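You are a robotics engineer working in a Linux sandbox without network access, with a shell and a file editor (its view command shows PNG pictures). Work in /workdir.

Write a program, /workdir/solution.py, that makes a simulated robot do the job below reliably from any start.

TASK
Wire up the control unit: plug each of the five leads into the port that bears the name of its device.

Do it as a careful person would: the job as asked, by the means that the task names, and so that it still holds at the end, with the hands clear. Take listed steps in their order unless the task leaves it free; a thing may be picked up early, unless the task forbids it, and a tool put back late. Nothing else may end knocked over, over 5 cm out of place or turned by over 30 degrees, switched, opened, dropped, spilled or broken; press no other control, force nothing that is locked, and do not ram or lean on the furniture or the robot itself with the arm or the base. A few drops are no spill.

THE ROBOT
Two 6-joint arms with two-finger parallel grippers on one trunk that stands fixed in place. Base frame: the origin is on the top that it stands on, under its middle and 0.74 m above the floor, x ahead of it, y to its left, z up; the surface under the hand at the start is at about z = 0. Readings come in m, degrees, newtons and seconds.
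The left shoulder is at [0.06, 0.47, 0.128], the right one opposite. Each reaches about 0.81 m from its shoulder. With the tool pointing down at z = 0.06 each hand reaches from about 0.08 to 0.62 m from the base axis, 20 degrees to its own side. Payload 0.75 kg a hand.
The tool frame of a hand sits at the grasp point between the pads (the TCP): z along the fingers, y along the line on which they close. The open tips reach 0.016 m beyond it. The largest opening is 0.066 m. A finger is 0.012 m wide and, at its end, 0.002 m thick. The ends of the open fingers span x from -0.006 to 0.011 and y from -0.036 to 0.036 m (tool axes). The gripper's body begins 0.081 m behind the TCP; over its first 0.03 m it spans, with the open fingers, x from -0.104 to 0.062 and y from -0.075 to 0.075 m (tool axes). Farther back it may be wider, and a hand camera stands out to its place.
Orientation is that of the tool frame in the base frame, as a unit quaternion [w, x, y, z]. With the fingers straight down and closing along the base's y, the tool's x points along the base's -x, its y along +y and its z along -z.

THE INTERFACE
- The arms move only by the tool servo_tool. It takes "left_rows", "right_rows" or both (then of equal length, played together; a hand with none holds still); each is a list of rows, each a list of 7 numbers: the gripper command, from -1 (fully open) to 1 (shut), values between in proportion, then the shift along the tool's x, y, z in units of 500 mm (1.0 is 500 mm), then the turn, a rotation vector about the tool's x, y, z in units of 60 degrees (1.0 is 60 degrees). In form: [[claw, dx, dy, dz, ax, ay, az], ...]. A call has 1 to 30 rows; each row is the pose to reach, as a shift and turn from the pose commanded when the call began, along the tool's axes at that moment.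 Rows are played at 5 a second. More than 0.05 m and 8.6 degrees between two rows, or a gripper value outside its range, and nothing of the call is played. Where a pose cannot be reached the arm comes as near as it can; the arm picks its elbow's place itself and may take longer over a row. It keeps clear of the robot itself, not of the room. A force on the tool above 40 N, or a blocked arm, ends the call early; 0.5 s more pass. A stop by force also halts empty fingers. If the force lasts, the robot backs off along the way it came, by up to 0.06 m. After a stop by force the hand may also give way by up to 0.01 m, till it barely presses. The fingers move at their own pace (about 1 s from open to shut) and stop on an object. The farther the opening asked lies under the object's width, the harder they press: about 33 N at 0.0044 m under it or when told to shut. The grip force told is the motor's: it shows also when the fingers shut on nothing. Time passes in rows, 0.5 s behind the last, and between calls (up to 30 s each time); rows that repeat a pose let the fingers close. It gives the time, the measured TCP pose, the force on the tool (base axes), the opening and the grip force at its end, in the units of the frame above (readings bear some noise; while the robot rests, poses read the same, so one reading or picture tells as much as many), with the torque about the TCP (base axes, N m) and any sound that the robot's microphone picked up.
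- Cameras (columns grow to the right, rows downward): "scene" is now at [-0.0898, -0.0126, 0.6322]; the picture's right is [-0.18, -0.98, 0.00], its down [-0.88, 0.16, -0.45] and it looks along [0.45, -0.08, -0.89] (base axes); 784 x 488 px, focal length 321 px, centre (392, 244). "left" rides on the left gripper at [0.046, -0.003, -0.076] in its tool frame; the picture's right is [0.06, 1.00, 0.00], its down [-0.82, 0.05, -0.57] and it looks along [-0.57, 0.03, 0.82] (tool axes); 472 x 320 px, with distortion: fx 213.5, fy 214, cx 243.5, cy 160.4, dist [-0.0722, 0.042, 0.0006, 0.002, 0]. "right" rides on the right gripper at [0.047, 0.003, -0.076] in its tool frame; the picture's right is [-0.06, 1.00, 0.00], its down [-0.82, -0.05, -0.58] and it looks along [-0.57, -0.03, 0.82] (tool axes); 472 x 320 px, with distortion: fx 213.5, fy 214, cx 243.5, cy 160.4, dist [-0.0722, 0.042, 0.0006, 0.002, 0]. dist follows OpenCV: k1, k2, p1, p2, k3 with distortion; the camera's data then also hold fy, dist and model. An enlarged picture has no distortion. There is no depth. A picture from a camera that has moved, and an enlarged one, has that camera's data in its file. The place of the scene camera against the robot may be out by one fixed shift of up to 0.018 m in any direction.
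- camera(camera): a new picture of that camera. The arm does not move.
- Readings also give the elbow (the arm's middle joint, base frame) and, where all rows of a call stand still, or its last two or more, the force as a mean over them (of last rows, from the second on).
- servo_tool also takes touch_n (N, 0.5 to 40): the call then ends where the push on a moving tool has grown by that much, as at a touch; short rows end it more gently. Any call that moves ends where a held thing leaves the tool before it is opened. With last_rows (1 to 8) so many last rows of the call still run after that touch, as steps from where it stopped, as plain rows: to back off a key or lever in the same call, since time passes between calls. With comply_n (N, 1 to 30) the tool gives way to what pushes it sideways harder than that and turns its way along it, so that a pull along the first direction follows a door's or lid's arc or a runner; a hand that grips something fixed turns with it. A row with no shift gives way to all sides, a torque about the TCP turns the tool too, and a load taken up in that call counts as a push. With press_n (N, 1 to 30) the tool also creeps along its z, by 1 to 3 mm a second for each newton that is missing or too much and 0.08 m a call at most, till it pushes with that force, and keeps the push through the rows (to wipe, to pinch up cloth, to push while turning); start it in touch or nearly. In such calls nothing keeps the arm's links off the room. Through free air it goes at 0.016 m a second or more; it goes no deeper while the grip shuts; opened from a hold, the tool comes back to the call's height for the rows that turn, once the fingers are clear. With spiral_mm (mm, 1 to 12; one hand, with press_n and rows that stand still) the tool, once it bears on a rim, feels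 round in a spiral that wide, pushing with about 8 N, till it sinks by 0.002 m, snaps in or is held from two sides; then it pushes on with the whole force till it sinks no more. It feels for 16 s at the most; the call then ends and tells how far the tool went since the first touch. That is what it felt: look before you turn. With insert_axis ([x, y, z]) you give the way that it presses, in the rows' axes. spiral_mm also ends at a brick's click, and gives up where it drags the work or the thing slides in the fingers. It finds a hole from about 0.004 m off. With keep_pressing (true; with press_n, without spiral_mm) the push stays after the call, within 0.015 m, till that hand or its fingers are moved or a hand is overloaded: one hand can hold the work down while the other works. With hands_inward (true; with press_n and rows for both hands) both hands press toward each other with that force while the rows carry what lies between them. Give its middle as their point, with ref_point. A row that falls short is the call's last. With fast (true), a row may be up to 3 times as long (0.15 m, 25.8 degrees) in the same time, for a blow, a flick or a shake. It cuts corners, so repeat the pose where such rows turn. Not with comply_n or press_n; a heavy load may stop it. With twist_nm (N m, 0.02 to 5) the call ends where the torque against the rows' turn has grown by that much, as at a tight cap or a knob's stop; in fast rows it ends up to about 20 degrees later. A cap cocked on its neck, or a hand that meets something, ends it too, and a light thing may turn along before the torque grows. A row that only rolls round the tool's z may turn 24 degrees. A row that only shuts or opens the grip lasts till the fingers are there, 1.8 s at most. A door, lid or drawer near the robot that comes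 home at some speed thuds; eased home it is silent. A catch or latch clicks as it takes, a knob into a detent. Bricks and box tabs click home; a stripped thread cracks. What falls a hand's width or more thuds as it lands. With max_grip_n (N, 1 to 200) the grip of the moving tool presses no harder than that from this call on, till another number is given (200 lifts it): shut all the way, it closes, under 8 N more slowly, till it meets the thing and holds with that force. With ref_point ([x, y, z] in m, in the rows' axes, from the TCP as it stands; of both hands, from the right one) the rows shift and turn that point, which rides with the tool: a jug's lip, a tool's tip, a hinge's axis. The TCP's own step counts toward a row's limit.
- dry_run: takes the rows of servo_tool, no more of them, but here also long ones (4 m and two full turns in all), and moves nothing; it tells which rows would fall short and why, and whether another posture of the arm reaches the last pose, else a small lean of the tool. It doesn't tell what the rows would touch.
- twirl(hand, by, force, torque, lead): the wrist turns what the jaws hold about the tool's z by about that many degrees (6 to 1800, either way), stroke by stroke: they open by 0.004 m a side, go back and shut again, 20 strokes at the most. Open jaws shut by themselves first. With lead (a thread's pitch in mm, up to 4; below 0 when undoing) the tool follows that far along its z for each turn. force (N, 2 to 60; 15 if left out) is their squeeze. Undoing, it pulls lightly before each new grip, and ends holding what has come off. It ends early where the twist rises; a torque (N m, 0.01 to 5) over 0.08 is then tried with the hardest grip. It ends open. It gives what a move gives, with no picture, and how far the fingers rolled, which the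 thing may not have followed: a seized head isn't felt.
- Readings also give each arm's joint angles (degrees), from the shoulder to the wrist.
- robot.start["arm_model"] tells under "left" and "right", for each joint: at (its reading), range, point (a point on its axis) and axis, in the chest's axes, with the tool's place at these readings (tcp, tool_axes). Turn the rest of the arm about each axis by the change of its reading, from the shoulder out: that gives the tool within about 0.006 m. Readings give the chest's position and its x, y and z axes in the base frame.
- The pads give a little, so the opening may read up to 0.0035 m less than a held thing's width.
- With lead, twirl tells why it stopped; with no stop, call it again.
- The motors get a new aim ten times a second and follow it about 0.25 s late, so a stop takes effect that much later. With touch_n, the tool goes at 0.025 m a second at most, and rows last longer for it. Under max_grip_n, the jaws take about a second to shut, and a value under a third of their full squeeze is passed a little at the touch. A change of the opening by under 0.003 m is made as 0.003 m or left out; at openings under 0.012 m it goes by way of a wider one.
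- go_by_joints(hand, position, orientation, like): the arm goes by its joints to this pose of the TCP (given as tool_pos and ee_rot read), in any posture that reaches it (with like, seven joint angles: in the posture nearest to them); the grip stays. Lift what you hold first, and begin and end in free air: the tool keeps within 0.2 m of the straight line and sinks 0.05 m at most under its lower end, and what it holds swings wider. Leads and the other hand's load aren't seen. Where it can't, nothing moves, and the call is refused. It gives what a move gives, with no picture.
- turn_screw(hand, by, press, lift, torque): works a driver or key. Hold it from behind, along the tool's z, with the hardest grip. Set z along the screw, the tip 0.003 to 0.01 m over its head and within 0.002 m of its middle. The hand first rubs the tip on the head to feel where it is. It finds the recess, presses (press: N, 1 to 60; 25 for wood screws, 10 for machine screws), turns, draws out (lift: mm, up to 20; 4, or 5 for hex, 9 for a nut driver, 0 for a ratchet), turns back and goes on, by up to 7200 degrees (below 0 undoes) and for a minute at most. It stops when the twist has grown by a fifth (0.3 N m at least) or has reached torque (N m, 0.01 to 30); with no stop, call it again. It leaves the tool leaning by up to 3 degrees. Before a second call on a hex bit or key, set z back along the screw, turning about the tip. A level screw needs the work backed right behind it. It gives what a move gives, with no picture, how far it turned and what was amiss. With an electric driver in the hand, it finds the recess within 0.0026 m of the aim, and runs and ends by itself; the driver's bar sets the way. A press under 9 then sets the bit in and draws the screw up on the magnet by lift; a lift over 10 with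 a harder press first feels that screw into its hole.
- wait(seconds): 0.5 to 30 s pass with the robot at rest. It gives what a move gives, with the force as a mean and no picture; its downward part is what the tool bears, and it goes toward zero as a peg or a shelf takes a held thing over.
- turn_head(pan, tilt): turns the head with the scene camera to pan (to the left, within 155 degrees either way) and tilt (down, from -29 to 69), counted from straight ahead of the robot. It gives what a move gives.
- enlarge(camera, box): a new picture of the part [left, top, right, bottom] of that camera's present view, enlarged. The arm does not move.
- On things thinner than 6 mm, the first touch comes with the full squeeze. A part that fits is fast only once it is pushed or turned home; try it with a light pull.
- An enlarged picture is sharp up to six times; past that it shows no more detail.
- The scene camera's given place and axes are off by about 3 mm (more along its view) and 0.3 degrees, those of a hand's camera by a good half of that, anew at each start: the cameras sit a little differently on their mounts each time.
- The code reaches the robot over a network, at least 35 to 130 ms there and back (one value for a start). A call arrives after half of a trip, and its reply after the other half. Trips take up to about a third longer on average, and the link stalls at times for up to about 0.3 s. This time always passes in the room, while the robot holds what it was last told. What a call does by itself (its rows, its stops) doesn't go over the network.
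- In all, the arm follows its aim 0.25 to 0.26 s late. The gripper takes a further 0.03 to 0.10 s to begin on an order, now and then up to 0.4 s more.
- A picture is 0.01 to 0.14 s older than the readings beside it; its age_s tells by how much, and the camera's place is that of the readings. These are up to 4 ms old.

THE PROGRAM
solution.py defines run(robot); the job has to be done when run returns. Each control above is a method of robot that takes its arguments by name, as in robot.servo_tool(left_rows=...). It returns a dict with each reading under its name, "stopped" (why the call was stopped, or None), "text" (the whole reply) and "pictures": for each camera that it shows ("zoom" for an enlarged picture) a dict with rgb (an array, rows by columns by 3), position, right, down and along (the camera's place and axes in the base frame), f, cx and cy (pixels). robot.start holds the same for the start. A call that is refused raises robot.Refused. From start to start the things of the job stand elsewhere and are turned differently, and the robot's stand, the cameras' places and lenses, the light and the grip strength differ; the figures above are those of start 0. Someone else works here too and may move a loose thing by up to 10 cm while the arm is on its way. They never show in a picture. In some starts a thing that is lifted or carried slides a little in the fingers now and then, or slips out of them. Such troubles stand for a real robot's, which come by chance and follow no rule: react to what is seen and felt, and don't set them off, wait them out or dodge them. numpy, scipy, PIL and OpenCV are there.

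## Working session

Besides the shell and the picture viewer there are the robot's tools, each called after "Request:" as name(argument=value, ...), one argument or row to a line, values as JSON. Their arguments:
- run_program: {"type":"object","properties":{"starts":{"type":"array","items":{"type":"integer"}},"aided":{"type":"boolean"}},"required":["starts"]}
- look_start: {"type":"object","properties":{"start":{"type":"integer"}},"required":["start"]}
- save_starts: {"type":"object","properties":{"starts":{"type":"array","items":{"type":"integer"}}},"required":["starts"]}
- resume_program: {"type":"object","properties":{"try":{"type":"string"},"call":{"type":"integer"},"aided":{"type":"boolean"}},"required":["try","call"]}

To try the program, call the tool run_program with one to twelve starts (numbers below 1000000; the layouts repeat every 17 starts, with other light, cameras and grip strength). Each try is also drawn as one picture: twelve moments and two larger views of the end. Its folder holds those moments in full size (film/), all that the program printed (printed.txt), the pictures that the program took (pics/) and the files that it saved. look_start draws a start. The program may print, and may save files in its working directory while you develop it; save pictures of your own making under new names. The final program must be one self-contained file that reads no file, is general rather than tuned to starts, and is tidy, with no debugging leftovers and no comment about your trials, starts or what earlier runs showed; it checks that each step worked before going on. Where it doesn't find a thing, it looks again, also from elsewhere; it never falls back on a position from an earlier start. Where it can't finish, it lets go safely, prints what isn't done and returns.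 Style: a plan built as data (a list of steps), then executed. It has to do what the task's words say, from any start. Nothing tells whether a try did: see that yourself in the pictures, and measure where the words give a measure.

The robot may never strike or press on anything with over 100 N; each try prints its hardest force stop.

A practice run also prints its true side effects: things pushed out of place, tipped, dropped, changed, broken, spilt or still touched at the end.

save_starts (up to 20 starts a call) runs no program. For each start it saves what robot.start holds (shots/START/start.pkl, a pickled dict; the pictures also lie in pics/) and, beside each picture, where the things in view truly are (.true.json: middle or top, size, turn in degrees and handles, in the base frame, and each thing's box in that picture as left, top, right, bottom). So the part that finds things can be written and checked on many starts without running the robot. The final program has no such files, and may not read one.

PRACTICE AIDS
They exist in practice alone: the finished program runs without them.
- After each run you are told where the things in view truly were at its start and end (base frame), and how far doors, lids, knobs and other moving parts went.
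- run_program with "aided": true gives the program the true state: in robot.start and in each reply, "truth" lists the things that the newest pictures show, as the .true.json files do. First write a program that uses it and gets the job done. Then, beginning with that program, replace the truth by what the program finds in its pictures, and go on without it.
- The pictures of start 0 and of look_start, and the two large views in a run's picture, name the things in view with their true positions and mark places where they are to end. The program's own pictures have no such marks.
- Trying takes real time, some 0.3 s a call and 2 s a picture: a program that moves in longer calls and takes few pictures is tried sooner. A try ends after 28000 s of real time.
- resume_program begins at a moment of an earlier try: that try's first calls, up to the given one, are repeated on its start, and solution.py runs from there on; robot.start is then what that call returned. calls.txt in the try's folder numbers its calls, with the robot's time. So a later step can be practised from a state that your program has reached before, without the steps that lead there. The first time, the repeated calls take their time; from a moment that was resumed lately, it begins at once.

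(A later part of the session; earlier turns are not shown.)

```bash
cd /workdir && cat src/g_wiring.py
```

```text
# ---------------------------------------------------------------- wiring one lead

# The hand's poses in the frame of a lying plug. To be plugged in, it is taken from behind with the camera
# straight above it; one that lies awkwardly is first taken from above and laid down afresh.
GRASP = tool_pose([-9 * MM, 0, 5.8 * MM], 0, 38 * DEG, np.pi)
TOP_GRASPS = [frame(turn(lean * DEG * AHEAD)) @ tool_pose([0, 0, 8 * MM], heading, tilt * DEG, np.pi)
              for lean in (0, 10, -10, 19, -19) for tilt in (0, 18, 35) for heading in (0, np.pi)]
OPENING, NARROW = 35 * MM, 27 * MM
STAND_OFF = 60 * MM
PANEL_SIGMA = np.repeat([8 * MM, 3 * DEG], 3)
# The pushes that seat a plug, as newtons and degrees of wiggle about the unit's axes.
PUSHES = [(force, (0, 0, 5)) for force in (9, 12, 15, 18)] + [(force, (0, 2, 7)) for force in (20, 23, 26)]

Stance = namedtuple("Stance", "arm heading cost")


def strain(joints):
    """How near a posture is to a stretched elbow or a straight wrist."""
    return (max(0, 65 * DEG - joints[2]) / (15 * DEG)) ** 2 + (max(0, 40 * DEG - joints[4]) / (8 * DEG)) ** 2


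def raised(pose, height):
    return shift(height * UP) @ pose


def short_of(grasp, height):
    """A grasp drawn back from the plug, square to the plug's axis."""
    return shift(-height * unit(grasp[:3, 2] * [0, 1, 1])) @ grasp


def clearance(hand, points):
    """How far the half-open hand, which widens from its fingertips on, keeps from the points."""
    x, y, z = apply(inv(hand), points).T
    back = 16 * MM - z
    half_x = np.where(back < 95 * MM, 10 * MM + 0.3 * back, 105 * MM)
    half_y = OPENING / 2 + 2 * MM + 0.42 * np.minimum(back, 0.14)
    return np.max([-back, abs(x) - half_x, abs(y) - half_y], 0).min()


class Wiring:
    """The steps that take one lead's plug from where it lies into its port."""

    def __init__(self, bench, lead):
        self.bench, self.lead = bench, lead
        self.sighting = self.arm = self.heading = None
        self.way = []  # the postures through which the plug was carried, the first being where it can be let go
        self.at_port = self.jammed = False
        self.jams = 0
        self.tip = self.axis = self.panel = None  # the held plug and the unit, in the frame of the hand's camera
        self.seen_from = None

    # ------------------------------------------------ picking up

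    def find(self):
        self.sighting = self.bench.find_plug(self.lead)

    def over_port(self, arm, heading, height, back=0.0, aside=0.0):
        """The hand's pose when the plug points down from a height over its port, or from near there."""
        middle = apply(self.bench.unit, port_centre(self.lead.port) + [-back, aside, height + TIP_TO_MIDDLE])
        return frame(turn(heading * UP) @ turn(np.pi / 2 * LEFT) @ turn(np.pi * AHEAD), middle + arm.offset) @ GRASP

    def stances(self, plug):
        """The arms that can take a plug lying like this into its port, with their headings and strain there."""
        place = inv(self.bench.unit) @ plug
        hemmed_in = place[2, 3] > 0 or clearance(plug @ GRASP, self.bench.obstacles) < 8 * MM
        if hemmed_in or abs(heading_of(place[:3, 0])) > 70 * DEG:
            return []
        stances = []
        for arm in self.bench.arms:
            grasp = shift(arm.offset) @ plug @ GRASP
            taking = arm.reach(grasp, GRASPING, raised(grasp, 0.12))
            for slant in np.arange(-25, 26, 5) * DEG if taking else ():
                heading = self.bench.heading + slant
                low, high = self.over_port(arm, heading, -0.015), self.over_port(arm, heading, 0.08, STAND_OFF)
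                if plugging := arm.reach(low, PLUGGING, high):
                    cost = max(map(strain, taking)) + max(map(strain, plugging)) + (slant / (15 * DEG)) ** 2
                    stances.append(Stance(arm, heading, cost))
        return [stance for stance in stances if stance.cost < 14]

    def lay_out(self):
        """See to it that the plug lies so that an arm can plug it in, and choose that arm."""
        if not self.stances(self.sighting.pose):
            self.lay_afresh()
            self.find()
        stances = self.stances(self.sighting.pose)
        if not stances:
            raise Trouble("neither arm can take its plug to the port")
        self.arm, self.heading, _ = min(stances, key=lambda stance: stance.cost)
        log('arm', self.arm.side, _, (self.heading - self.bench.heading) / DEG, self.arm.offset * 1000)  #dbg

    def lay_afresh(self):
        """Move the plug to a free spot on the open table, by a grasp that keeps clear of what stands near it."""
        bench, plug = self.bench, self.sighting.pose
        others = [other.last for other in bench.loose if other is not self.lead]
        spots = [level_frame(self.lead.home[:3, 3], bench.heading) @ shift([-back, aside, 0])
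                 for back in (0, 0.04) for aside in (0, 0.05, -0.05, 0.1, -0.1)]
        spots = [spot for spot in spots if all(distance(spot, other) > 45 * MM for other in others)]
        rooms = [(min(clearance(plug @ grasp, bench.obstacles), 5 * MM), grasp) for grasp in TOP_GRASPS]
        grasps = [grasp for room, grasp in sorted(rooms, key=lambda pair: -pair[0]) if room > -3 * MM]
        arms = sorted(bench.arms, key=lambda arm: norm(plug[:3, 3] - arm.pivots[0]))
        for grasp, spot, arm in product(grasps, filter(self.stances, spots), arms):
            taking, laying = (shift(arm.offset) @ pose @ grasp for pose in (plug, spot))
            start, end = raised(taking, 0.07), raised(laying, 0.07)
            midway = nudge(gap(start, end) / 2, start[:3, 3]) @ start
            if way := arm.reach(taking, UPRIGHT, start, midway, end, laying):
                log('afresh', arm.side, [(k, room * 1000) for k, (room, g) in enumerate(rooms) if g is grasp], apply(inv(bench.unit), plug[:3, 3]) * 1000, way[0] / DEG, way[4] / DEG)  #dbg
                self.arm = arm
                self.take(grasp, way[0], 0.07)
                arm.swing(way[2], way[3], pace=0.6)
                self.way, self.lead.last = [way[4], way[3]], spot
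                return self.let_go()
        raise Trouble("neither hand can get at its plug")

    def spot_from_hand(self, expected):
        """The plug's pose as the arm reads it, if the hand's camera finds it near where it is expected."""
        arm, bench, wanted = self.arm, self.bench, self.sighting
        view = arm.look_at(corners(inv(arm.pose) @ expected, 0.07, 0.07))
        planes = [raised(expected, height * MM - BODY_RADIUS) for height in (0, 9, -9)]
        sightings = distinct([s for plane in planes for s in spot_plugs(view, plane, (0.09, 0.08), 6 * MM)])
        log('near', [((s.pose[:3, 3] - expected[:3, 3]) * 1000, s.tint, s.quality) for s in sightings if s.quality > 0.5])  #dbg
        sightings.sort(key=lambda s: tint_gap(s.tint, wanted.tint) + distance(s.pose, expected) / 0.2 - 2 * s.quality)
        rivals = [other.tint for other in bench.loose if other is not self.lead]
        for pose, tint, quality in sightings:
            in_place = distance(pose, expected) < 60 * MM and norm(gap(expected, pose)[3:]) < 25 * DEG
            limit = min([0.6] + [tint_gap(tint, rival) + 0.08 for rival in rivals])
            if quality > max(0.54, 1.27 - wanted.quality) and in_place and tint_gap(tint, wanted.tint) < limit:
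                self.lead.last = wanted.pose
                bench.unconfirmed = [other for other in bench.unconfirmed if not alike(other, wanted.pose)]
                return pose
        raise Trouble("its plug is not where it was seen")

    def follow(self, plug):
        """The pose of the lying plug after a new look from the hand."""
        arm = self.arm
        view = arm.look_at(corners(inv(arm.pose) @ plug, 0.042, 0.025))
        guess = inv(view.pose) @ plug
        sigma = np.array([3 * MM, 3 * MM, 4 * MM, 0.05, 0.06])
        tip, axis, share = search_plug(view, apply(guess, TIP_TO_MIDDLE * AHEAD), guess[:3, 0], sigma)
        log('  follow', share)  #dbg
        if share < 0.5:
            raise Trouble("its plug went out of sight under the hand")
        return level_frame(apply(view.pose, tip - TIP_TO_MIDDLE * axis), heading_of(view.pose[:3, :3] @ axis))

    def approach(self, plug, pose, height):
        """Move the hand to a height over a pose in the plug's frame; gives the plug and the hand's miss anew."""
        self.arm.correct(plug @ short_of(pose, height))
        plug = self.follow(plug)
        log(' down', (apply(inv(plug), self.arm.pose[:3, 3]) - pose[:3, 3]) * 1000, 'z', plug[2, 3] * 1000, self.arm.reading('ft_force'))  #dbg
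        return plug, apply(inv(plug), self.arm.pose[:3, 3]) - pose[:3, 3]

    def descend(self, plug, pose, heights):
        """Approach through these heights, unless the fingers meet something first."""
        for height in heights:
            plug, miss = self.approach(plug, pose, height)
            if miss[2] > height + MM and self.arm.reading("ft_force")[2] > (5 if height < 10 * MM else 12):
                self.arm.relax()
                break
        if miss[2] > 11 * MM:
            raise Trouble("something keeps the hand off its plug")
        return plug, miss

    def take(self, grasp, posture, lift, run_up=0.0):
        """Lower the hand by sight, run the fingers up along the plug to clear it of leads, grip it and lift it.

        After a setback the fingers come straight down close beside the plug, so that they land elsewhere."""
        arm = self.arm
        opening, run_up = (NARROW, 0) if self.lead.setbacks % 2 else (OPENING, run_up)
        plug, landing = shift(arm.offset) @ self.sighting.pose, shift(-run_up * AHEAD) @ grasp
        arm.set_opening(arm.WIDEST)
        arm.swing(*(arm.solve(plug @ short_of(landing, height), posture) for height in (lift, 0.06)))
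        plug = self.follow(self.spot_from_hand(plug))
        arm.grip(opening)
        plug, miss = self.descend(plug, landing, np.array([24, 11, 4]) * MM)
        skim = np.clip(miss[2] + MM, 5 * MM, 9 * MM)
        for _ in range(4):
            plug, miss = self.approach(plug, grasp, skim)
            if norm(miss[:2]) < 3 * MM:
                break
        plug, miss = self.descend(plug, grasp, np.array([1.5, -1.5]) * MM)
        if np.any(abs(miss) > np.array([5, 7, 8]) * MM):
            raise Trouble("the fingers do not get down beside its plug")
        if not arm.knows_unit:
            arm.offset = (plug - self.sighting.pose)[:3, 3]
        arm.grip(0)
        log(' shut', arm.reading('grip_width') * 1000, arm.reading('finger_force'), arm.reading('ft_force'))  #dbg
        self.check_hold()
        self.way = [arm.joints, arm.solve(raised(arm.pose, lift), arm.joints)]
        arm.slide(raised(arm.pose, lift), pace=0.7)
        self.check_hold()

    def check_hold(self):
        if not self.arm.holding:
            raise Trouble("the fingers do not hold its plug, or not that alone")

    def pick(self):
        self.take(GRASP, GRASPING, 0.11, 18 * MM)

    # ------------------------------------------------ carrying

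    @property
    def lane(self):
        """How far to the left of its port the plug comes in: away from its neighbours, and further out after a jam."""
        taken = [other.port for other in self.bench.leads if other.depth]
        away = (self.lead.port - 1 in taken) - (self.lead.port + 1 in taken)
        return -40 * MM * (away or 1) * (-1) ** self.jams if self.jams else 12 * MM * away

    def in_lane(self, back):
        return self.arm.solve(self.over_port(self.arm, self.heading, 0.065, back, self.lane), PLUGGING)

    def carry(self):
        """Stand the plug up well before its port, turning the hand while it hangs so that the lead stays under it."""
        arm = self.arm
        point = self.bench.on_table(-0.15, port_centre(self.lead.port)[1])[:3, 3] + 0.15 * UP
        outward = (point - arm.pivots[0]) * [1, 1, 0]
        point -= max(0, norm(outward) - 0.54) * unit(outward)
        lean = nudge(np.r_[0, 0, 0, 12 * DEG * np.cross(unit(outward), UP)], point)
        way = [arm.solve(lean @ tool_pose(point, heading_of(self.lead.last[:3, 0]), 0, np.pi), UPRIGHT - 2 * ROLL),
               arm.solve(lean @ tool_pose(point, self.heading), UPRIGHT + ROLL), self.in_lane(2 * STAND_OFF)]
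        arm.swing(*way)
        self.way += way
        self.check_hold()

    def line_up(self):
        """Come straight in between the other leads, and see how the plug sits and where the port is."""
        self.at_port, self.lead.stance = True, (self.arm, self.heading)
        self.arm.swing(self.in_lane(2 * STAND_OFF), self.in_lane(STAND_OFF), pace=0.6)
        self.check_hold()
        self.bench.snapshot()  #dbg
        meant = self.expect_plug()
        self.measure_plug(self.wide_view())
        slid = apply(inv(meant), self.tip - TIP_TO_MIDDLE * self.axis)
        log(' slid', slid * 1000)  #dbg
        if abs(slid[0]) > 10 * MM or abs(slid[2]) > 7 * MM or self.axis @ meant[:3, 0] < np.cos(18 * DEG):
            raise Trouble("its plug has slid too far in the fingers")
        self.find_port()

    def expect_plug(self):
        """Take the plug to be where it is meant to sit in the fingers, and give that pose."""
        meant = inv(GRASP @ self.arm.mount)
        self.tip, self.axis = apply(meant, TIP_TO_MIDDLE * AHEAD), meant[:3, 0]
        return meant

    def find_port(self):
        """Find the unit by the hand's camera; where too little of it shows, look again from a little aside."""
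        arm, bench, port = self.arm, self.bench, port_centre(self.lead.port)
        for aside in (-15 * MM, 30 * MM, None):
            view = self.wide_view()
            guess = inv(view.pose) @ shift(arm.offset) @ bench.unit
            try:
                self.panel, _ = recognise_panel([view], guess, apply(guess, port), PANEL_SIGMA, bench.names)
                break
            except Trouble:
                if aside is None:
                    raise
                arm.correct(shift(aside * bench.unit[:3, 1] - 8 * MM * UP) @ arm.pose)
        self.seen_from = view.pose
        log(' offset', arm.offset * 1000, (apply(view.pose @ self.panel, port) - apply(bench.unit, port)) * 1000, gap(guess, self.panel)[3:] / DEG, _.sum())  #dbg
        arm.offset, arm.knows_unit = apply(view.pose @ self.panel, port) - apply(bench.unit, port), True

    # ------------------------------------------------ plugging in

    def wide_view(self):
        return self.arm.look_at(corners(inv(GRASP), 0.06, 0.1))

    def measure_plug(self, view):
        """Find anew just how the plug sits in the fingers."""
        arm = self.arm
        tip, axis, _ = search_plug(view, self.tip, self.axis, np.array([6 * MM, 2 * MM, 4 * MM, 0.03, 0.12]))
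        ends = [arm.look_at(apply(arm.mount, corners(shift(tip - back * axis), 0.009, 0.009))) for back in (6 * MM, 48 * MM)]
        self.tip, self.axis, share = fit_held_plug(ends, tip, axis)
        log('  held', self.tip * 1000, self.axis[[0, 2]] / DEG, share)  #dbg
        if share < 0.5:
            raise Trouble("its plug cannot be made out in the fingers")

    def look_at_panel(self):
        view = self.wide_view()
        guess = inv(view.pose) @ self.seen_from @ self.panel
        port = apply(guess, port_centre(self.lead.port))
        self.panel, shares = fit_panel([view], guess, port, PANEL_SIGMA)
        if shares.sum() < 1.1:
            self.panel, shares = recognise_panel([view], guess, port, PANEL_SIGMA, self.bench.names)
        self.seen_from = view.pose
        self.shares = shares  #dbg
        return view

    def look(self, closely=False):
        """Look at the plug and its port; a plug that has shifted in the air is measured anew."""
        self.check_hold()
        view = self.look_at_panel()
        tip, axis, share = fit_plug([view], self.tip, self.axis, np.array([3 * MM, 1 * MM, 0.03 * MM, 0.01, 0.001]))
        if closely or (self.miss[2] > 0 and (share < 0.7 or norm(tip - self.tip) > 0.8 * MM)):
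            self.measure_plug(view)
        elif self.miss[2] < 0:
            self.tip, self.axis = tip, axis
        log('  tip', self.miss * 1000, 'dir', (self.axis @ self.panel[:3, :3])[:2] / DEG, 'cam', self.tip * 1000, share, 'rings', self.shares.sum(), 'F', self.arm.reading('ft_force'))  #dbg

    def gauge(self):
        """See how deep the plug stands in its port."""
        view = self.look_at_panel()
        depth = standing_depth(view, self.panel, self.lead.port)
        if depth is None:
            if not self.arm.holding:
                self.lead.depth = None
            raise Trouble("its plug is not seen to stand in the port")
        self.tip = apply(self.panel, port_centre(self.lead.port) - depth * UP)
        self.lead.depth = depth if depth > STANDS else None
        log('  in', depth * 1000, 'dir', (self.axis @ self.panel[:3, :3])[:2] / DEG, 'cam', self.tip * 1000, 'rings', self.shares.sum(), 'F', self.arm.reading('ft_force'))  #dbg
        return depth

    @property
    def miss(self):
        """Where the plug's tip is from the middle of its port, in the unit's frame."""
        return apply(inv(self.panel), self.tip) - port_centre(self.lead.port)

    def steered(self, miss, wiggle=(0, 0, 0)):
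        """The hand's pose that has the plug's tip at this miss and its axis upright, but for a wiggle."""
        axes = self.panel[:3, :3]
        step = np.r_[axes @ (miss - self.miss), np.cross(axes[:, 2], self.axis) + axes @ wiggle]
        return self.arm.pose @ self.arm.mount @ nudge(step, self.tip) @ inv(self.arm.mount)

    def guide(self, miss, closely=False):
        self.arm.correct(self.steered(miss))
        self.look(closely)

    def press(self, force, wiggle):
        """Push the plug straight down; wiggling it keeps it from jamming."""
        arm = self.arm
        camera = arm.pose @ arm.mount
        goals = [self.steered(self.miss * UP, part * np.array(wiggle) * DEG) for part in (0, 1, -1, 0)]
        arm.push(goals, -force * (camera @ self.panel)[:3, 2], apply(camera, self.tip))
        log('  press', force, wiggle)  #dbg

    def enter(self):
        """Guide the tip into the port by sight; after landing on the rim, try again a little aside.

        It comes in low from the front, which sweeps aside the other leads instead of trapping them."""
        for part, height in ((1, 16 * MM), (0.8, 9 * MM), (0.35, 9 * MM)):
            self.guide(height * UP + part * (self.lane * LEFT - STAND_OFF * AHEAD))
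        if self.jams:
            self.guide(9 * MM * UP - 0.4 * self.lane * LEFT)
        for aside in np.array([[0, 0, 0], [0, 0, 0], [1.4, 0, 0], [-1.4, 0, 0], [2.6, 0, 0], [-2.6, 0, 0]]) * MM:
            for height in np.array([8, 5, 2.5, 2.5, 2.5, 2.5]) * MM:
                self.guide(aside + height * UP)
                if self.miss[2] < 4 * MM and norm((self.miss - aside)[:2]) < 0.9 * MM:
                    break
            self.guide(aside - 3 * MM * UP)
            if self.miss[2] > -2 * MM:
                self.press(5, (0, 0, 3))
                self.look()
            if self.miss[2] < -1.5 * MM and norm(self.miss[:2]) < 4 * MM:
                return
            self.guide(13 * MM * UP, closely=True)
        raise Trouble("its plug does not find the port")

    def seat(self):
        """Push the plug home and see that it stays there when let go."""
        log(' variant', self.jams, self.arm.side)  #dbg
        for force, wiggle in PUSHES:
            self.press(force, wiggle)
            if self.gauge() > SEATED + 0.4 * MM:
                break
        self.arm.relax()
        if self.lead.depth:
            self.arm.grip(OPENING)
            self.gauge()
        self.jammed = (self.lead.depth or 0) < LATCHES
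        self.jams += self.jammed
        if not self.lead.plugged:
            raise Trouble("its plug does not go home")

    def pull_out(self):
        """Take a jammed plug out and well back, so that a lead that it has pinched can spring free."""
        self.arm.correct(self.steered(13 * MM * UP))
        self.look(closely=True)
        self.guide(13 * MM * UP)
        if self.miss[2] < 3 * MM:
            self.jammed = False
            raise Trouble("its plug does not come out")
        self.lead.depth, self.jammed = None, False
        self.arm.correct(self.steered(16 * MM * UP - STAND_OFF * AHEAD))
        self.arm.slide(self.over_port(self.arm, self.heading, 0.065, 2 * STAND_OFF), pace=0.6)

    def regrip(self):
        """Bring the open fingers to their place on the standing plug, and shut them."""
        for _ in range(2):
            depth = self.gauge()
            self.expect_plug()
            self.arm.correct(self.steered(-depth * UP))
        self.arm.grip(0)
        self.check_hold()
        self.gauge()
        self.axis = -self.panel[:3, 2]

    def way_out(self, pose):
        """Poses that lead back from one at the port, low at first so as to pass under the lead."""
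        forward = turn(self.heading * UP)[:, 0]
        return [shift(up * UP - back * forward) @ pose for back, up in ((0.03, 0.012), (0.06, 0.05), (0.09, 0.15))]

    def return_to_port(self):
        """Bring the open hand back to a plug that stands in its port."""
        self.arm, self.heading = self.lead.stance
        arm, depth = self.arm, self.lead.depth
        _, near, far = self.way_out(self.over_port(arm, self.heading, -depth))
        arm.set_opening(OPENING)
        arm.swing(arm.solve(far, PLUGGING))
        self.at_port = True
        arm.slide(near, pace=0.6)
        self.expect_plug()
        self.find_port()
        arm.correct(self.way_out(self.steered(-depth * UP))[0])
        self.look_at_panel()
        arm.correct(self.steered(-depth * UP))

    # ------------------------------------------------ letting go

    def withdraw(self):
        self.arm.slide(*self.way_out(self.arm.pose), pace=0.6)
        self.at_port = False
        self.bench.park(self.arm)

    def lay_down(self):
        """Carry the plug back along its way, and lower it onto the table."""
        arm = self.arm
        if self.at_port:
            arm.relax()
            arm.correct(raised(arm.pose, 0.025))
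        self.at_port = False
        arm.swing(*self.way[:0:-1])
        del self.way[1:]
        for height in (0.02, 0.002):
            arm.correct(raised(arm.forward(self.way[0])[0], height))

    def let_go(self):
        """End any step safely: lay down a plug that would not stand, open the hand and take it away."""
        arm = self.arm
        if arm is None:
            return
        if arm.holding and self.lead.depth is None:
            self.lay_down()
        arm.relax()
        arm.grip(OPENING)
        if self.at_port:
            return self.withdraw()
        clear = raised(arm.pose, np.clip(0.15 - arm.pose[2, 3], 0, 0.12))
        arm.swing(*arm.reach(clear, arm.joints), pace=0.6)
        self.bench.park(arm)
```

```bash
cd /workdir && cat src/e_arm.py src/f_bench.py src/z_dbg.py
```

```text
# ---------------------------------------------------------------- the robot

class Link:
    """Calls the robot and keeps its latest readings."""

    def __init__(self, robot):
        self.robot, self.readings = robot, dict(robot.start)

    def call(self, control, **arguments):
        try:
            reply = getattr(self.robot, control)(**arguments)
        except self.robot.Refused as refusal:
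            raise Trouble(f"{control} was refused: {refusal}") from refusal
        self.readings.update(reply)
        return reply

    def enlarge(self, camera, points):
        """A picture of the part of a camera's view that holds the points, which are in the camera's frame."""
        lens = View(self.robot.start["pictures"][camera])
        pixels = lens.pixels(np.asarray(points))
        low, high = pixels.min(0), pixels.max(0)
        size = lens.size * np.clip(np.max((high - low) / lens.size), 1 / 6, 0.9)
        corner = np.clip((low + high - size) / 2, 0, lens.size - size)
        box = [int(edge) for edge in np.r_[corner, corner + size]]
        return View(self.call("enlarge", camera=camera, box=box)["pictures"]["zoom"])


def tool_pose(point, heading, tilt=0.0, roll=0.0):
    """A pose of the hand whose fingers lean from straight down toward the heading."""
    return frame(turn(heading * UP) @ turn((np.pi - tilt) * LEFT) @ turn(roll * UP), point)


class Arm:
    """One arm: its kinematics, the joint angles that it was last aimed at, and its moves."""

    JOINTS = [0, 1, 3, 4, 5, 6]
    # The joints are soft: the aim leads each by its sag, by its play in the way it moves, and by load over stiffness.
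    SAG = np.array([0, -1.1, -0.48, -0.27, 0, 0]) * DEG
    PLAY = np.array([0.1, 0.8, 0.35, 0.2, 0.21, 0.17]) * DEG
    STIFFNESS = np.array([250, 260, 260, 62, 145, 9.5])
    WIDEST = 66 * MM

    def __init__(self, link, side):
        self.link, self.side = link, side
        start = link.robot.start
        model = start["arm_model"][side]
        chest = frame(np.transpose(start["chest axes"]), start["chest position"])
        self.zero = np.array(model["at"])[self.JOINTS] * DEG
        self.limits = np.array(model["range"])[self.JOINTS].T * DEG
        self.pivots = apply(chest, model["point"])[self.JOINTS]
        self.axes = unit(np.array(model["axis"])[self.JOINTS] @ chest[:3, :3].T)
        self.tool = chest @ frame(Rotation.from_matrix(np.transpose(model["tool_axes"])).as_matrix(), model["tcp"])
        self.mount = inv(self.pose) @ View(start["pictures"][side]).pose
        self.aim, self.claw = self.joints, -1.0
        self.offset = np.zeros(3)  # from where the head's camera sees a thing to where this arm reads it
        self.knows_unit = False  # whether that was measured on the unit, rather than on a plug

    def reading(self, name):
        return np.array(self.link.readings[f"{self.side}_{name}"])

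    @property
    def pose(self):
        return frame(Rotation.from_quat(np.roll(self.reading("ee_rot"), -1)).as_matrix(), self.reading("tool_pos"))

    @property
    def joints(self):
        read = self.reading("joint angles")[self.JOINTS] * DEG
        try:
            return self.solve(self.pose, read, margin=-5 * DEG)
        except Trouble:
            return read

    @property
    def holding(self):
        return self.claw == 1 and 12 * MM < self.reading("grip_width") < 20 * MM

    def forward(self, joints):
        """The hand's pose at these joint angles, and its Jacobian."""
        pose, pivots, axes = np.eye(4), [], []
        for pivot, axis, axes_turned in zip(self.pivots, self.axes, turn(self.axes * (joints - self.zero)[:, None])):
            pivots.append(apply(pose, pivot))
            axes.append(pose[:3, :3] @ axis)
            pose = pose @ frame(axes_turned, pivot - axes_turned @ pivot)
        pose = pose @ self.tool
        return pose, np.vstack([np.cross(axes, pose[:3, 3] - pivots).T, np.transpose(axes)])

    def solve(self, goal, joints, margin=3 * DEG):
        """The joint angles near the given ones that put the hand at the goal."""
        weight = np.repeat([1, 0.2], 3)
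        for _ in range(60):
            pose, jacobian = self.forward(joints)
            error, jacobian = weight * gap(pose, goal), weight[:, None] * jacobian
            if norm(error) < 2e-5:
                return joints
            step = np.linalg.solve(jacobian.T @ jacobian + 1e-5 * np.eye(6), jacobian.T @ error)
            joints = np.clip(joints + step * min(1, 0.4 / abs(step).max()),
                             self.limits[0] + margin, self.limits[1] - margin)
        raise Trouble(f"a pose is out of the {self.side} arm's reach")

    def reach(self, goal, joints, *further):
        """Like solve, for one pose after another; gives no postures if any is out of reach."""
        postures = []
        try:
            for pose in (goal, *further):
                postures.append(joints := self.solve(pose, joints))
        except Trouble:
            return []
        return postures

    def swing(self, *postures, pace=1.0):
        """Move through these joint angles, each joint at an even rate."""
        path = [self.aim]
        for goal in postures:
            start = path[-1]
            poses = [self.forward(joints)[0] for joints in np.linspace(start, goal, 9)]
            steps = np.array([gap(a, b) for a, b in zip(poses, poses[1:])])
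            rows = 8 * max(norm(steps[:, :3], axis=1).max() / 0.04, norm(steps[:, 3:], axis=1).max() / (7.5 * DEG))
            path += list(np.linspace(start, goal, int(rows / pace) + 2)[1:])
        for first in range(1, len(path), 30):
            self.play(path[first:first + 30])

    def slide(self, *goals, pace=1.0):
        """Move the hand through these poses along straight lines."""
        path = [self.aim]
        for goal in goals:
            start = self.forward(path[-1])[0]
            step = gap(start, goal)
            count = int(max(norm(step[:3]) / 0.038, norm(step[3:]) / (7 * DEG)) / pace) + 1
            for part in np.arange(1, count + 1) / count:
                path.append(self.solve(nudge(part * step, start[:3, 3]) @ start, path[-1]))
        self.swing(*path[1:])

    def correct(self, goal):
        """Shift the aim by as much as the hand is away from the goal, having taken up the joints' play."""
        joints = self.joints
        move = self.solve(goal, joints) - joints
        way = np.clip(move / (0.15 * DEG), -1, 1)
        slack = way * np.maximum(0.8 * self.PLAY - np.sign(way) * (self.aim - joints - self.SAG), 0)
        self.swing(self.aim + slack, self.aim + slack + move, pace=0.5)

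    def push(self, goals, force, point):
        """Move the hand through these poses while it pushes with a force at a point."""
        joints, aims = self.joints, []
        for goal in goals:
            before, joints = joints, self.solve(goal, joints)
            pose, jacobian = self.forward(joints)
            load = jacobian.T @ np.r_[force, np.cross(point - pose[:3, 3], force)] / self.STIFFNESS
            way = joints - before + np.linalg.solve(jacobian, np.r_[2 * MM * unit(force), 0, 0, 0])
            lead = self.SAG + load + self.PLAY * np.tanh(way / (0.3 * DEG))
            aims += [before + lead, joints + lead]
        self.swing(*aims, pace=0.4)

    def relax(self):
        """Stop pushing."""
        self.swing(self.joints + self.SAG)

    def play(self, path):
        start = inv(self.forward(self.aim)[0])
        moves = [start @ self.forward(joints)[0] for joints in path]
        rows = [np.r_[self.claw, move[:3, 3] / 0.5, turn_of(move[:3, :3]) / (60 * DEG)].tolist() for move in moves]
        reply = self.link.call("servo_tool", **{f"{self.side}_rows": rows})
        self.aim = self.joints if reply["stopped"] else path[-1]
        if reply["stopped"]:
            raise Trouble(f"the {self.side} arm was stopped: {reply['stopped']}")

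    def settle(self):
        """Tell the robot the aim outright, so that moves counted from it do not drift."""
        pose = self.forward(self.aim)[0]
        self.link.call("go_by_joints", hand=self.side, position=pose[:3, 3].tolist(),
                       orientation=np.roll(Rotation.from_matrix(pose[:3, :3]).as_quat(), 1).tolist(),
                       like=np.insert(self.aim / DEG, 2, 0).tolist())

    def set_opening(self, width):
        """The fingers go to this width with the next move."""
        self.claw = float(np.clip(1 - 2 * width / self.WIDEST, -1, 1))

    def grip(self, width):
        self.set_opening(width)
        self.play([self.aim])

    def look_at(self, points):
        """A picture from the hand's camera that holds the points, which are in the hand's frame."""
        return self.link.enlarge(self.side, apply(inv(self.mount), points))


# ---------------------------------------------------------------- the bench

# Postures near which the arms work, as angles of the six joints.
UPRIGHT = np.array([55, 15, 75, 0, 90, 0]) * DEG
GRASPING = np.array([70, 28, 100, -50, 50, -75]) * DEG
PLUGGING = np.array([55, 28, 85, -56, 47, 95]) * DEG
ROLL = np.eye(6)[5]
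# Depths of a plug in its port: from which on it stands by itself, may have latched, and is home.
STANDS, LATCHES, SEATED = 6 * MM, 10 * MM, 11.1 * MM


class Lead:
    """A lead's port, the tint of its plug, and where that is known to have lain first and last."""

    def __init__(self, port, sighting):
        self.port, self.tint, self.home, self.last = port, sighting.tint, sighting.pose, sighting.pose
        self.depth = None  # how deep the plug stands in its port
        self.stance = None  # the arm that has carried it there, and its heading
        self.setbacks = 0

    @property
    def plugged(self):
        return self.depth is not None and self.depth > SEATED

    def claim(self, sighting):
        """How well a sighting suits this lead's plug."""
        return sighting.quality - 0.5 * tint_gap(sighting.tint, self.tint) + 0.1 * alike(sighting.pose, self.last)


def alike(a, b):
    return distance(a, b) < 10 * MM and norm(gap(a, b)[3:]) < 20 * DEG


def tint_gap(a, b):
    return norm(hue_stressed(a - b))


class Bench:
    """The robot and what it has learnt about the things before it; poses are as the head's camera sees them."""

    def __init__(self, robot):
        self.link = Link(robot)
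        self.arms = [Arm(self.link, side) for side in ("left", "right")]
        self.head = self.panel = self.names = self.labels = None
        self.leads = []
        self.unconfirmed = []  # poses of plugs that a hand went for without finding them

    def park(self, arm):
        arm.swing(arm.solve(tool_pose([0.26, np.copysign(0.42, arm.pivots[0, 1]), 0.25], 0), UPRIGHT))
        arm.settle()

    def clear_view(self):
        for arm in self.arms:
            self.park(arm)

    def overview(self, points):
        """A picture from the head's camera that holds the points."""
        view = self.link.enlarge("scene", apply(inv(self.head), points))
        view.pose = self.head
        return view

    def hover(self, arm, point):
        """Hold a hand's camera high above a point, with the fingers out of its way."""
        arm.set_opening(0)
        heading = heading_of(point - arm.pivots[0]) / 2
        for tilt in (15, 25, 35, 45):
            pose = tool_pose(np.zeros(3), heading, tilt * DEG, np.pi)
            pose[:3, 3] = point * [1, 1, 0] + 0.3 * UP - pose[:3, :3] @ arm.mount[:3, 3]
            if joints := arm.reach(pose, GRASPING):
                return arm.swing(*joints)
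        raise Trouble(f"the {arm.side} hand cannot look from there")

    def find_unit(self):
        for pan, tilt in ((0, 55), (25, 50), (-25, 50)):
            self.link.call("turn_head", pan=pan, tilt=tilt)
            view = self.link.enlarge("scene", corners(shift(UP), 2, 2))
            self.head, rough = view.pose, spot_unit(view)
            view = self.overview(corners(rough @ shift(0.015 * AHEAD), 0.06, 0.17))
            guess = inv(self.head) @ rough
            panel, shares = fit_panel([view], guess, guess[:3, 3], np.repeat([10 * MM, 1 * DEG], 3))
            if shares.mean() > 0.6:
                self.head = shift((UNIT_TOP - (self.head @ panel)[2, 3]) * UP) @ self.head
                self.panel, self.names = panel, port_names(view, panel)
                log('unit', self.unit[:3, 3] * 1000, self.heading / DEG, shares)  #dbg
                return
        raise Trouble("the control unit is not in sight")

    @property
    def heading(self):
        return heading_of((self.head @ self.panel)[:3, 0])

    @property
    def unit(self):
        return level_frame((self.head @ self.panel)[:3, 3], self.heading)

    def on_table(self, ahead, left):
        return self.unit @ shift([ahead, left, -UNIT_TOP])

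    def label_views(self):
        """Pictures of the labels on either side, with the unit's pose in each: from the head, then from above."""
        for side in (1, -1):
            yield side, self.overview(corners(shift(0.03 * UP) @ self.on_table(0.05, side * 0.32), 0.05, 0.16)), self.panel
        for side, arm in ((-1, self.arms[1]), (1, self.arms[0])):
            try:
                self.hover(arm, self.on_table(0.04, side * 0.22)[:3, 3])
                in_hand = inv(arm.pose) @ self.unit
                views = [arm.look_at(corners(in_hand, 0.06, 0.3)), arm.look_at(corners(in_hand @ shift([0.02, side * 0.07, 0]), 0.05, 0.11))]
                guess = inv(arm.mount) @ in_hand
                panel, _ = recognise_panel(views, guess, guess[:3, 3], np.repeat([15 * MM, 3 * DEG], 3), self.names)
                view = arm.look_at(corners(arm.mount @ panel @ shift([0.05, side * 0.32, -0.02]), 0.05, 0.15))
            except Trouble as trouble:
                print(f"No view of the labels from the {arm.side} hand: {trouble}")
                view = None
            self.park(arm)
            if view:
                yield side, view, panel

    def read_labels(self):
        labels = []
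        for side, view, panel in self.label_views():
            labels += spot_labels(view, panel, side, self.names)
            self.labels = [label for label in settle_labels(labels) if label.score > 0.72]
            log('labels', [(l.port, l.score, l.place[:2] * 1000) for l in settle_labels(labels)])  #dbg
            if len(self.labels) == PORTS:
                break
        if len(self.labels) < PORTS - 1:
            raise Trouble("too few labels can be read")

    @property
    def obstacles(self):
        """Points on the unit, on the plugs that stand in it and on the devices."""
        def block(base, *spans):
            return base + MM * np.array(list(product(*(np.linspace(a, b, (b - a) // 8 + 2) for a, b in spans))))

        parts = [block(0, (-33, 65), (-147, 147), (-12, -6))]
        parts += [block(port_centre(lead.port), (-8, 8), (-8, 8), (0, 45)) for lead in self.leads if lead.depth]
        parts += [block(label.place, (-100, 10), (-40, 40), (-25, 20)) for label in self.labels]
        return apply(self.unit, np.vstack(parts))

    def plausible(self, sighting):
        """Whether a plug can be lying there: on the open table, or on the unit beside the standing ones."""
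        ahead, left, up = place = apply(inv(self.unit), sighting.pose[:3, 3])
        if up < 0:
            before_device = any(abs(left - label.place[1]) < 0.03 for label in self.labels)
            return ahead < (-0.1 if before_device else -0.035)
        standing = [port_centre(lead.port) for lead in self.leads if lead.depth]
        return -0.04 < ahead < 0.07 and abs(left) < 0.15 and all(norm(place - port) > 21 * MM for port in standing)

    def discounted(self, sighting):
        failures = sum(alike(sighting.pose, pose) for pose in self.unconfirmed)
        return sighting._replace(quality=sighting.quality - 0.07 * failures)

    def sightings(self, first):
        """What may be loose plugs, look by look: ever more of them from the head, then what each hand sees."""
        def spotted(view, plane, half_size):
            return [self.discounted(s) for s in spot_plugs(view, plane, half_size) if self.plausible(s)]

        table = self.on_table(-0.17, 0), (0.17, 0.3)
        areas = [first, table, (self.unit @ shift(0.015 * AHEAD), (0.06, 0.16))]
        areas += [(self.on_table(ahead, left), (0.15, 0.18)) for ahead in (-0.06, -0.26) for left in (-0.28, 0, 0.28)]
        found = []
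        for plane, half_size in areas:
            found = distinct(found + spotted(self.overview(corners(plane, *half_size)), plane, half_size))
            yield found
        plane, half_size = table
        for arm in self.arms:
            self.hover(arm, plane[:3, 3])
            view = arm.look_at(corners(inv(arm.pose) @ shift(arm.offset) @ plane, *half_size))
            view.pose = shift(-arm.offset) @ view.pose
            self.park(arm)
            yield distinct(spotted(view, plane, half_size))

    def match_leads(self):
        """Tell by the leads' colours which plug belongs to which device; shorter spans are to be wired first."""
        places = {label.port: label.place for label in self.labels}
        views = {side: self.overview(corners(self.on_table(-0.09, side * 0.32), 0.06, 0.17)) for side in (1, -1)}
        for sightings in self.sightings((self.on_table(-0.15, 0), (0.13, 0.23))):
            sightings = [sighting for sighting in sightings if sighting.quality > 0.55]
            if len(sightings) < PORTS:
                continue
            costs = np.tile([2 * max(0.68 - sighting.quality, 0.0) for sighting in sightings], (PORTS, 1))
            for port, place in places.items():
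                costs[port] += lead_mismatch(views[np.sign(place[1])], self.panel, place, [s.tint for s in sightings])
            ports, chosen = linear_sum_assignment(costs)
            log('match', costs[:, chosen].round(2).tolist(), [(sightings[k].quality, sightings[k].tint) for k in chosen])  #dbg
            if costs[ports, chosen].max() < 0.4:
                leads = [Lead(port, sightings[k]) for port, k in zip(ports, chosen)]
                self.leads = sorted(leads, key=lambda lead: norm(places.get(lead.port, LEFT) - port_centre(lead.port)))
                return
        raise Trouble("not every device's plug is in sight")

    @property
    def loose(self):
        return [lead for lead in self.leads if lead.depth is None]

    def find_plug(self, lead):
        """Look for a lead's plug until it is clearly seen; no sighting can stand for two loose plugs."""
        best, least = None, 0.42
        for sightings in self.sightings((lead.last @ shift(-BODY_RADIUS * UP), (0.12, 0.15))):
            claims = np.array([[other.claim(sighting) for sighting in sightings] for other in self.loose])
            for row, column in zip(*linear_sum_assignment(np.maximum(claims, 0.42), maximize=True)):
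                if self.loose[row] is lead and claims[row, column] > least:
                    best, least = sightings[column], claims[row, column]
            if least > 0.6:
                break
        if not best:
            lead.depth = STANDS if lead.stance else None
            raise Trouble("its plug lies nowhere in sight")
        log('plug', best.pose[:3, 3] * 1000, heading_of(best.pose[:3, 0]) / DEG, best.tint, best.quality, 'moved', distance(best.pose, lead.last) * 1000)  #dbg
        self.unconfirmed.append(best.pose)
        return best

    def inspect(self):
        """Check from the head which ports hold a plug; where that is unclear, what was believed stands."""
        view = self.overview(corners(self.unit @ shift(0.02 * UP), 0.04, 0.14, 0.03))
        for lead in self.leads:
            occupancy = port_occupancy(view, self.panel, lead.port)
            log('  taken', lead.port, occupancy)  #dbg
            if lead.stance and not -0.25 < occupancy < 0.05:
                lead.depth = (lead.depth or STANDS) if occupancy > 0 else None



import pickle
np.set_printoptions(precision=2, suppress=True, linewidth=250)
def _fmt(a):
    if isinstance(a, np.ndarray) and a.ndim == 0: a = float(a)
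    if isinstance(a, (float, np.floating)): return '%.2f' % a
    if isinstance(a, np.ndarray): return '[' + ' '.join(('%.1f' if abs(a).max() > 1.5 else '%.2f') % x for x in a.ravel()) + ']'
    if isinstance(a, (list, tuple)): return '(' + ' '.join(_fmt(x) for x in a) + ')'
    return str(a)
def log(*a):
    with open('log.txt', 'a') as f: f.write(' '.join(_fmt(x) for x in a) + '\n')
NCALL, LINK = [0], [None]
_call, _init = Link.call, Link.__init__
def _counted(self, control, **kw):
    NCALL[0] += 1
    r = _call(self, control, **kw)
    extra = [l for l in r['text'].split('\n') if l.startswith('heard')]
    if extra or r['stopped']: log('   !', NCALL[0], control, extra, r['stopped'])
    return r
def _made(self, robot): _init(self, robot); LINK[0] = self
Link.call, Link.__init__ = _counted, _made
Bench.snapshot = lambda self: (log('snapshot', NCALL[0] + 1), self.overview(corners(self.unit @ shift([-0.08, 0, 0]), 0.17, 0.3)))
def record(kind, **data):
    with open('rec.pkl', 'ab') as f: pickle.dump(dict(kind=kind, call=NCALL[0], **data), f)
```

```bash
cd /workdir && cat src/a_geo.py src/b_panel.py
```

```text
"""Plug each of the five leads into the port of the control unit that bears its device's name."""

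from collections import namedtuple
from itertools import product

import cv2
import numpy as np
from scipy import ndimage
from scipy.optimize import linear_sum_assignment
from scipy.spatial.transform import Rotation

MM = 1e-3
DEG = np.pi / 180
AHEAD, LEFT, UP = np.eye(3)
inv, norm = np.linalg.inv, np.linalg.norm


class Trouble(Exception):
    """A step did not have the result it was meant to have."""


# ---------------------------------------------------------------- geometry

def unit(vectors):
    return vectors / np.maximum(norm(vectors, axis=-1, keepdims=True), 1e-12)


def dot(a, b):
    return np.sum(a * b, -1, keepdims=True)


def turn(vector):
    return Rotation.from_rotvec(vector).as_matrix()


def turn_of(matrix):
    return Rotation.from_matrix(matrix).as_rotvec()


def wrapped(angle):
    return (angle + np.pi) % (2 * np.pi) - np.pi


def frame(axes=np.eye(3), origin=(0, 0, 0)):
    pose = np.eye(4)
    pose[:3, :3], pose[:3, 3] = axes, origin
    return pose


def shift(offset):
    return frame(origin=offset)


def level_frame(origin, heading):
    return frame(turn(heading * UP), origin)


def heading_of(direction):
    return np.arctan2(direction[1], direction[0])


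def apply(pose, points):
    return np.asarray(points) @ pose[:3, :3].T + pose[:3, 3]


def nudge(step, pivot):
    """The motion made of the shift step[:3] and the turn step[3:] about the pivot."""
    axes = turn(step[3:])
    return frame(axes, pivot - axes @ pivot + step[:3])


def corners(pose, *half_size):
    """The corners of a rectangle or box about the origin of a frame."""
    half = np.pad(half_size, (0, 3 - len(half_size)))
    return apply(pose, half * (np.indices((2, 2, 2)).reshape(3, -1).T * 2 - 1))


def distance(a, b):
    return norm(a[:3, 3] - b[:3, 3])


def gap(start, goal):
    """The shift and turn that take one pose to another."""
    return np.r_[goal[:3, 3] - start[:3, 3], turn_of(goal[:3, :3] @ start[:3, :3].T)]


# ---------------------------------------------------------------- pictures

class View:
    """An undistorted picture with its camera."""

    def __init__(self, picture):
        self.rgb = np.asarray(picture["rgb"], np.float32)
        self.colour = np.log(self.rgb + 12)
        self.grey = np.log(self.rgb.mean(2) + 12)
        u, _, vt = np.linalg.svd(np.column_stack([picture[k] for k in ("right", "down", "along")]))
        self.pose = frame(u @ vt, picture["position"])
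        self.f = float(picture["f"])
        self.centre = np.array([picture["cx"], picture["cy"]]) - 0.5
        self.size = np.array(self.grey.shape[::-1])

    def pixels(self, points):
        """Where points given in the camera's frame appear."""
        return self.centre + self.f * points[..., :2] / np.maximum(points[..., 2:], MM)

    def inside(self, pixels, margin=2):
        return np.all((pixels >= margin) & (pixels <= self.size - 1 - margin), axis=-1)

    def scale(self, points):
        """Pixels to the millimetre at these points."""
        return MM * self.f / np.median(abs(points[..., 2]))

    def flattened(self, image, plane, xs, ys):
        """The image as seen square-on to a plane in the camera's frame, and which of it is in view."""
        points = apply(plane, np.stack(np.broadcast_arrays(xs[None, :], ys[:, None], 0.0), -1))
        pixels = self.pixels(points)
        blur = max(0.3, 0.4 * abs(xs[1] - xs[0]) / MM * self.scale(points))
        return sample(cv2.GaussianBlur(image, (0, 0), blur), pixels), self.inside(pixels, 0)


def sample(image, pixels):
    """Bilinear samples of an image at an array of pixels of any shape."""
    flat = np.clip(pixels, -1e4, 1e4).astype(np.float32).reshape(-1, 2)
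    count = len(flat)
    flat = np.pad(flat, ((0, -count % 1024), (0, 0))).reshape(-1, 1024, 2)
    values = cv2.remap(image, flat, None, cv2.INTER_LINEAR, borderMode=cv2.BORDER_REPLICATE)
    return values.reshape((-1,) + image.shape[2:])[:count].reshape(pixels.shape[:-1] + image.shape[2:])


def hue_stressed(colours):
    """Colours in a space where a change of hue counts for more than one of brightness."""
    grey = colours.mean(-1, keepdims=True)
    return grey / np.sqrt(3) + (colours - grey)


def climb(score, seeds, sigma, spreads=(0.4, 0.25, 0.15, 0.1, 0.05), tries=50):
    """Improve each seed by random steps that shrink; gives the results and their scores, best first."""
    rng = np.random.default_rng(0)
    for spread in spreads:
        trials = seeds[:, None] + rng.normal(size=(len(seeds), tries, len(sigma))) * sigma * spread
        trials[:, 0] = seeds
        scores = score(trials.reshape(-1, len(sigma))).reshape(len(seeds), tries)
        seeds = trials[np.arange(len(seeds)), scores.argmax(1)]
    order = np.argsort(-scores.max(1))
    return seeds[order], scores.max(1)[order]


def best_guesses(score, sigma, count, keep):
    guesses = np.random.default_rng(0).normal(size=(count, len(sigma))) * sigma
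    guesses[0] = 0
    return guesses[np.argsort(-score(guesses))[:keep]]


def edge_slopes(image, pixels, normals, reach):
    """The slope of the image across each edge, at half-pixel steps within the reach."""
    offsets = np.arange(-reach - 1, reach + 1.01, 0.5)
    tangents = normals[:, ::-1] * [1, -1]
    line = pixels[:, None] + offsets[:, None] * normals[:, None]
    values = sum(sample(image, line + t * tangents[:, None]) for t in (-1, 0, 1)) / 3
    return offsets[2:-2], (values[:, 4:] + values[:, 3:-1] - values[:, 1:-3] - values[:, :-4]) / 2


def edge_peaks(offsets, strength):
    """The offset and strength of the clearest edge in each row, nearer ones being preferred."""
    rows = np.arange(len(strength))
    best = np.argmax(strength * np.exp(-0.5 * (offsets / offsets[-1]) ** 2), 1)
    inner = np.clip(best, 1, len(offsets) - 2)
    a, b, c = (strength[rows, inner + k] for k in (-1, 0, 1))
    between = np.clip(0.5 * (a - c) / np.minimum(a - 2 * b + c, -1e-6), -1, 1)
    return offsets[inner] + 0.5 * between, np.where(best == inner, b, 0)


def edge_normals(view, points, tangents):
    pixels = view.pixels(points)
    return pixels, unit(view.pixels(points + 1e-4 * tangents) - pixels)[..., ::-1] * [1, -1]


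def robust_step(jacobian, residual, weight, scale, prior_step, prior_sigma):
    """A least-squares step that ignores outliers and leans on a prior."""
    step = np.zeros(jacobian.shape[1])
    for widen in (4, 2, 1.4, 1, 1):
        error = (residual - jacobian @ step) / (scale * widen)
        w = weight / (1 + error ** 2) ** 2 / scale ** 2
        hessian = jacobian.T @ (w[:, None] * jacobian) + np.diag(prior_sigma ** -2.0)
        step = np.linalg.solve(hessian, jacobian.T @ (w * residual) + prior_step / prior_sigma ** 2)
    return step


def fit_edges(views, outline, strength, sigma, reaches, state=None):
    """Fit a model's edges to pictures from one camera.

    outline(state) gives edge points and tangents in the camera's frame; strength(view, pixels, normals,
    reach, shown) gives offsets and how edge-like each is, from 0 to 1; reaches are in mm.
    Gives the state and, for each point, whether it is in view and whether an edge lies on it."""
    state = np.zeros(len(sigma)) if state is None else np.array(state)
    for reach_mm in reaches:
        points, tangents = outline(state)
        moved = np.array([outline(state + 1e-5 * e)[0] for e in np.eye(len(sigma))])
        parts, seen, found = [], np.zeros(len(points), bool), np.zeros(len(points), bool)
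        for view in views:
            pixels, normals = edge_normals(view, points, tangents)
            shown = view.inside(pixels, 3)
            if not shown.any():
                continue
            pixels, normals, per_mm = pixels[shown], normals[shown], view.scale(points[shown])
            reach = max(2.0, np.ceil(reach_mm * per_mm))
            offset, level = edge_peaks(*strength(view, pixels, normals, reach, shown))
            jacobian = np.sum((view.pixels(moved[:, shown]) - pixels) * normals, -1).T / 1e-5
            weight = np.clip((level - 0.1) / 0.25, 0, 1)
            parts.append((jacobian, offset, weight, np.full(len(offset), max(0.5, reach / 4))))
            seen |= shown
            found[shown] |= (weight > 0.3) & (abs(offset) < max(1.0, 0.12 * per_mm))
        if not parts:
            break
        state += robust_step(*(np.concatenate(p) for p in zip(*parts)), -state, sigma)
    return state, seen, found


# ---------------------------------------------------------------- the control unit
# Its frame lies on the middle port, with x toward the names and y along the row of ports.

PORTS, PITCH, RING_RADIUS, UNIT_TOP = 5, 56 * MM, 13.05 * MM, 50 * MM
ARROW = np.array([[19.9, 0, 0], [28.1, -5.3, 0], [28.1, 5.3, 0]]) * MM


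def port_centre(port):
    return (port - PORTS // 2) * PITCH * LEFT


def spokes(count):
    angle = np.linspace(0, 2 * np.pi, count, endpoint=False)
    return np.column_stack([np.cos(angle), np.sin(angle), 0 * angle])


def at_every_port(points):
    return np.vstack([points + port_centre(port) for port in range(PORTS)])


def panel_edges():
    """Points and tangents on the outlines of the rings and arrows, dark lying on the same side of each."""
    points, tangents = [RING_RADIUS * spokes(48)], [np.cross(spokes(48), UP)]
    for a, b in zip(ARROW, np.roll(ARROW, -1, 0)):
        points.append(a + np.outer([0.3, 0.5, 0.7], b - a))
        tangents.append(np.tile(unit(a - b), (3, 1)))
    return at_every_port(np.vstack(points)), np.tile(np.vstack(tangents), (PORTS, 1))


PANEL_POINTS, PANEL_TANGENTS = panel_edges()
PANEL_DARK = at_every_port(np.vstack([9.5 * MM * spokes(10), ARROW.mean(0), ARROW.mean(0)]))
PANEL_LIGHT = at_every_port(np.vstack([17 * MM * spokes(10), ARROW.mean(0) + np.outer([-9, 9], MM * LEFT)]))


def fit_panel(views, panel, pivot, sigma):
    """Refine the unit's pose in the camera's frame; also gives how much of each port's outline was found."""
    def outline(state):
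        pose = nudge(state, pivot) @ panel
        return apply(pose, PANEL_POINTS), PANEL_TANGENTS @ pose[:3, :3].T

    def dark_to_light(view, pixels, normals, reach, shown):
        offsets, slope = edge_slopes(view.grey, pixels, normals, reach)
        return offsets, 1.5 * slope

    state, _, found = fit_edges(views, outline, dark_to_light, sigma, (3, 2, 1, 0.5, 0.5))
    return nudge(state, pivot) @ panel, found.reshape(PORTS, -1).mean(1)


def search_panel(views, panel, pivot, sigma):
    """Like fit_panel, for a pose that is known only roughly."""
    view = views[0]
    pairs = apply(panel, np.stack([PANEL_DARK, PANEL_LIGHT])) - pivot
    image = cv2.GaussianBlur(view.grey, (0, 0), 1.0)

    def score(steps):
        moved = np.einsum("nij,abj->nabi", turn(steps[:, 3:]), pairs) + (pivot + steps[:, :3])[:, None, None]
        pixels = view.pixels(moved)
        values = sample(image, pixels)
        contrast = np.clip(values[:, 1] - values[:, 0], -0.4, 0.4) * view.inside(pixels).all(1)
        return contrast.sum(1) - 0.15 * np.sum((steps / sigma) ** 2, 1)

    steps, _ = climb(score, best_guesses(score, sigma, 6000, 40), sigma)
    fits = [fit_panel(views, nudge(step, pivot) @ panel, pivot, sigma) for step in (np.zeros(6), *steps[:4])]
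    return max(fits, key=lambda fit: fit[1].sum())


def spot_unit(view):
    """The unit's rough pose in the base frame, as the best row of five dark rings in a wide picture."""
    step = 2 * MM
    xs, ys = np.arange(0.2, 0.8, step), np.arange(-0.45, 0.45, step)
    grey, _ = view.flattened(view.grey, inv(view.pose) @ shift(UNIT_TOP * UP), xs, ys)
    radius = np.hypot(*np.mgrid[-10:11, -10:11]) * step

    def ring_mean(image, inner, outer):
        ring = ((radius > inner * MM) & (radius < outer * MM)).astype(np.float32)
        return cv2.filter2D(image, -1, ring / ring.sum())

    around = ring_mean(grey, 15, 19)
    unevenness = np.sqrt(np.maximum(ring_mean(grey ** 2, 15, 19) - around ** 2, 0))
    ringness = around - ring_mean(grey, 6, 11.5) - unevenness
    rows = []
    for heading in np.arange(-60, 61, 1.5) * DEG:
        offsets = at_every_port(np.zeros(3)) @ turn(heading * UP).T / step
        total = sum(ndimage.shift(ringness, -offset[1::-1], order=0, cval=-1) for offset in offsets)
        row, column = np.unravel_index(total.argmax(), total.shape)
        rows.append((total.max(), xs[column], ys[row], heading))
    _, x, y, heading = max(rows)
    return level_frame([x, y, UNIT_TOP], heading)
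```

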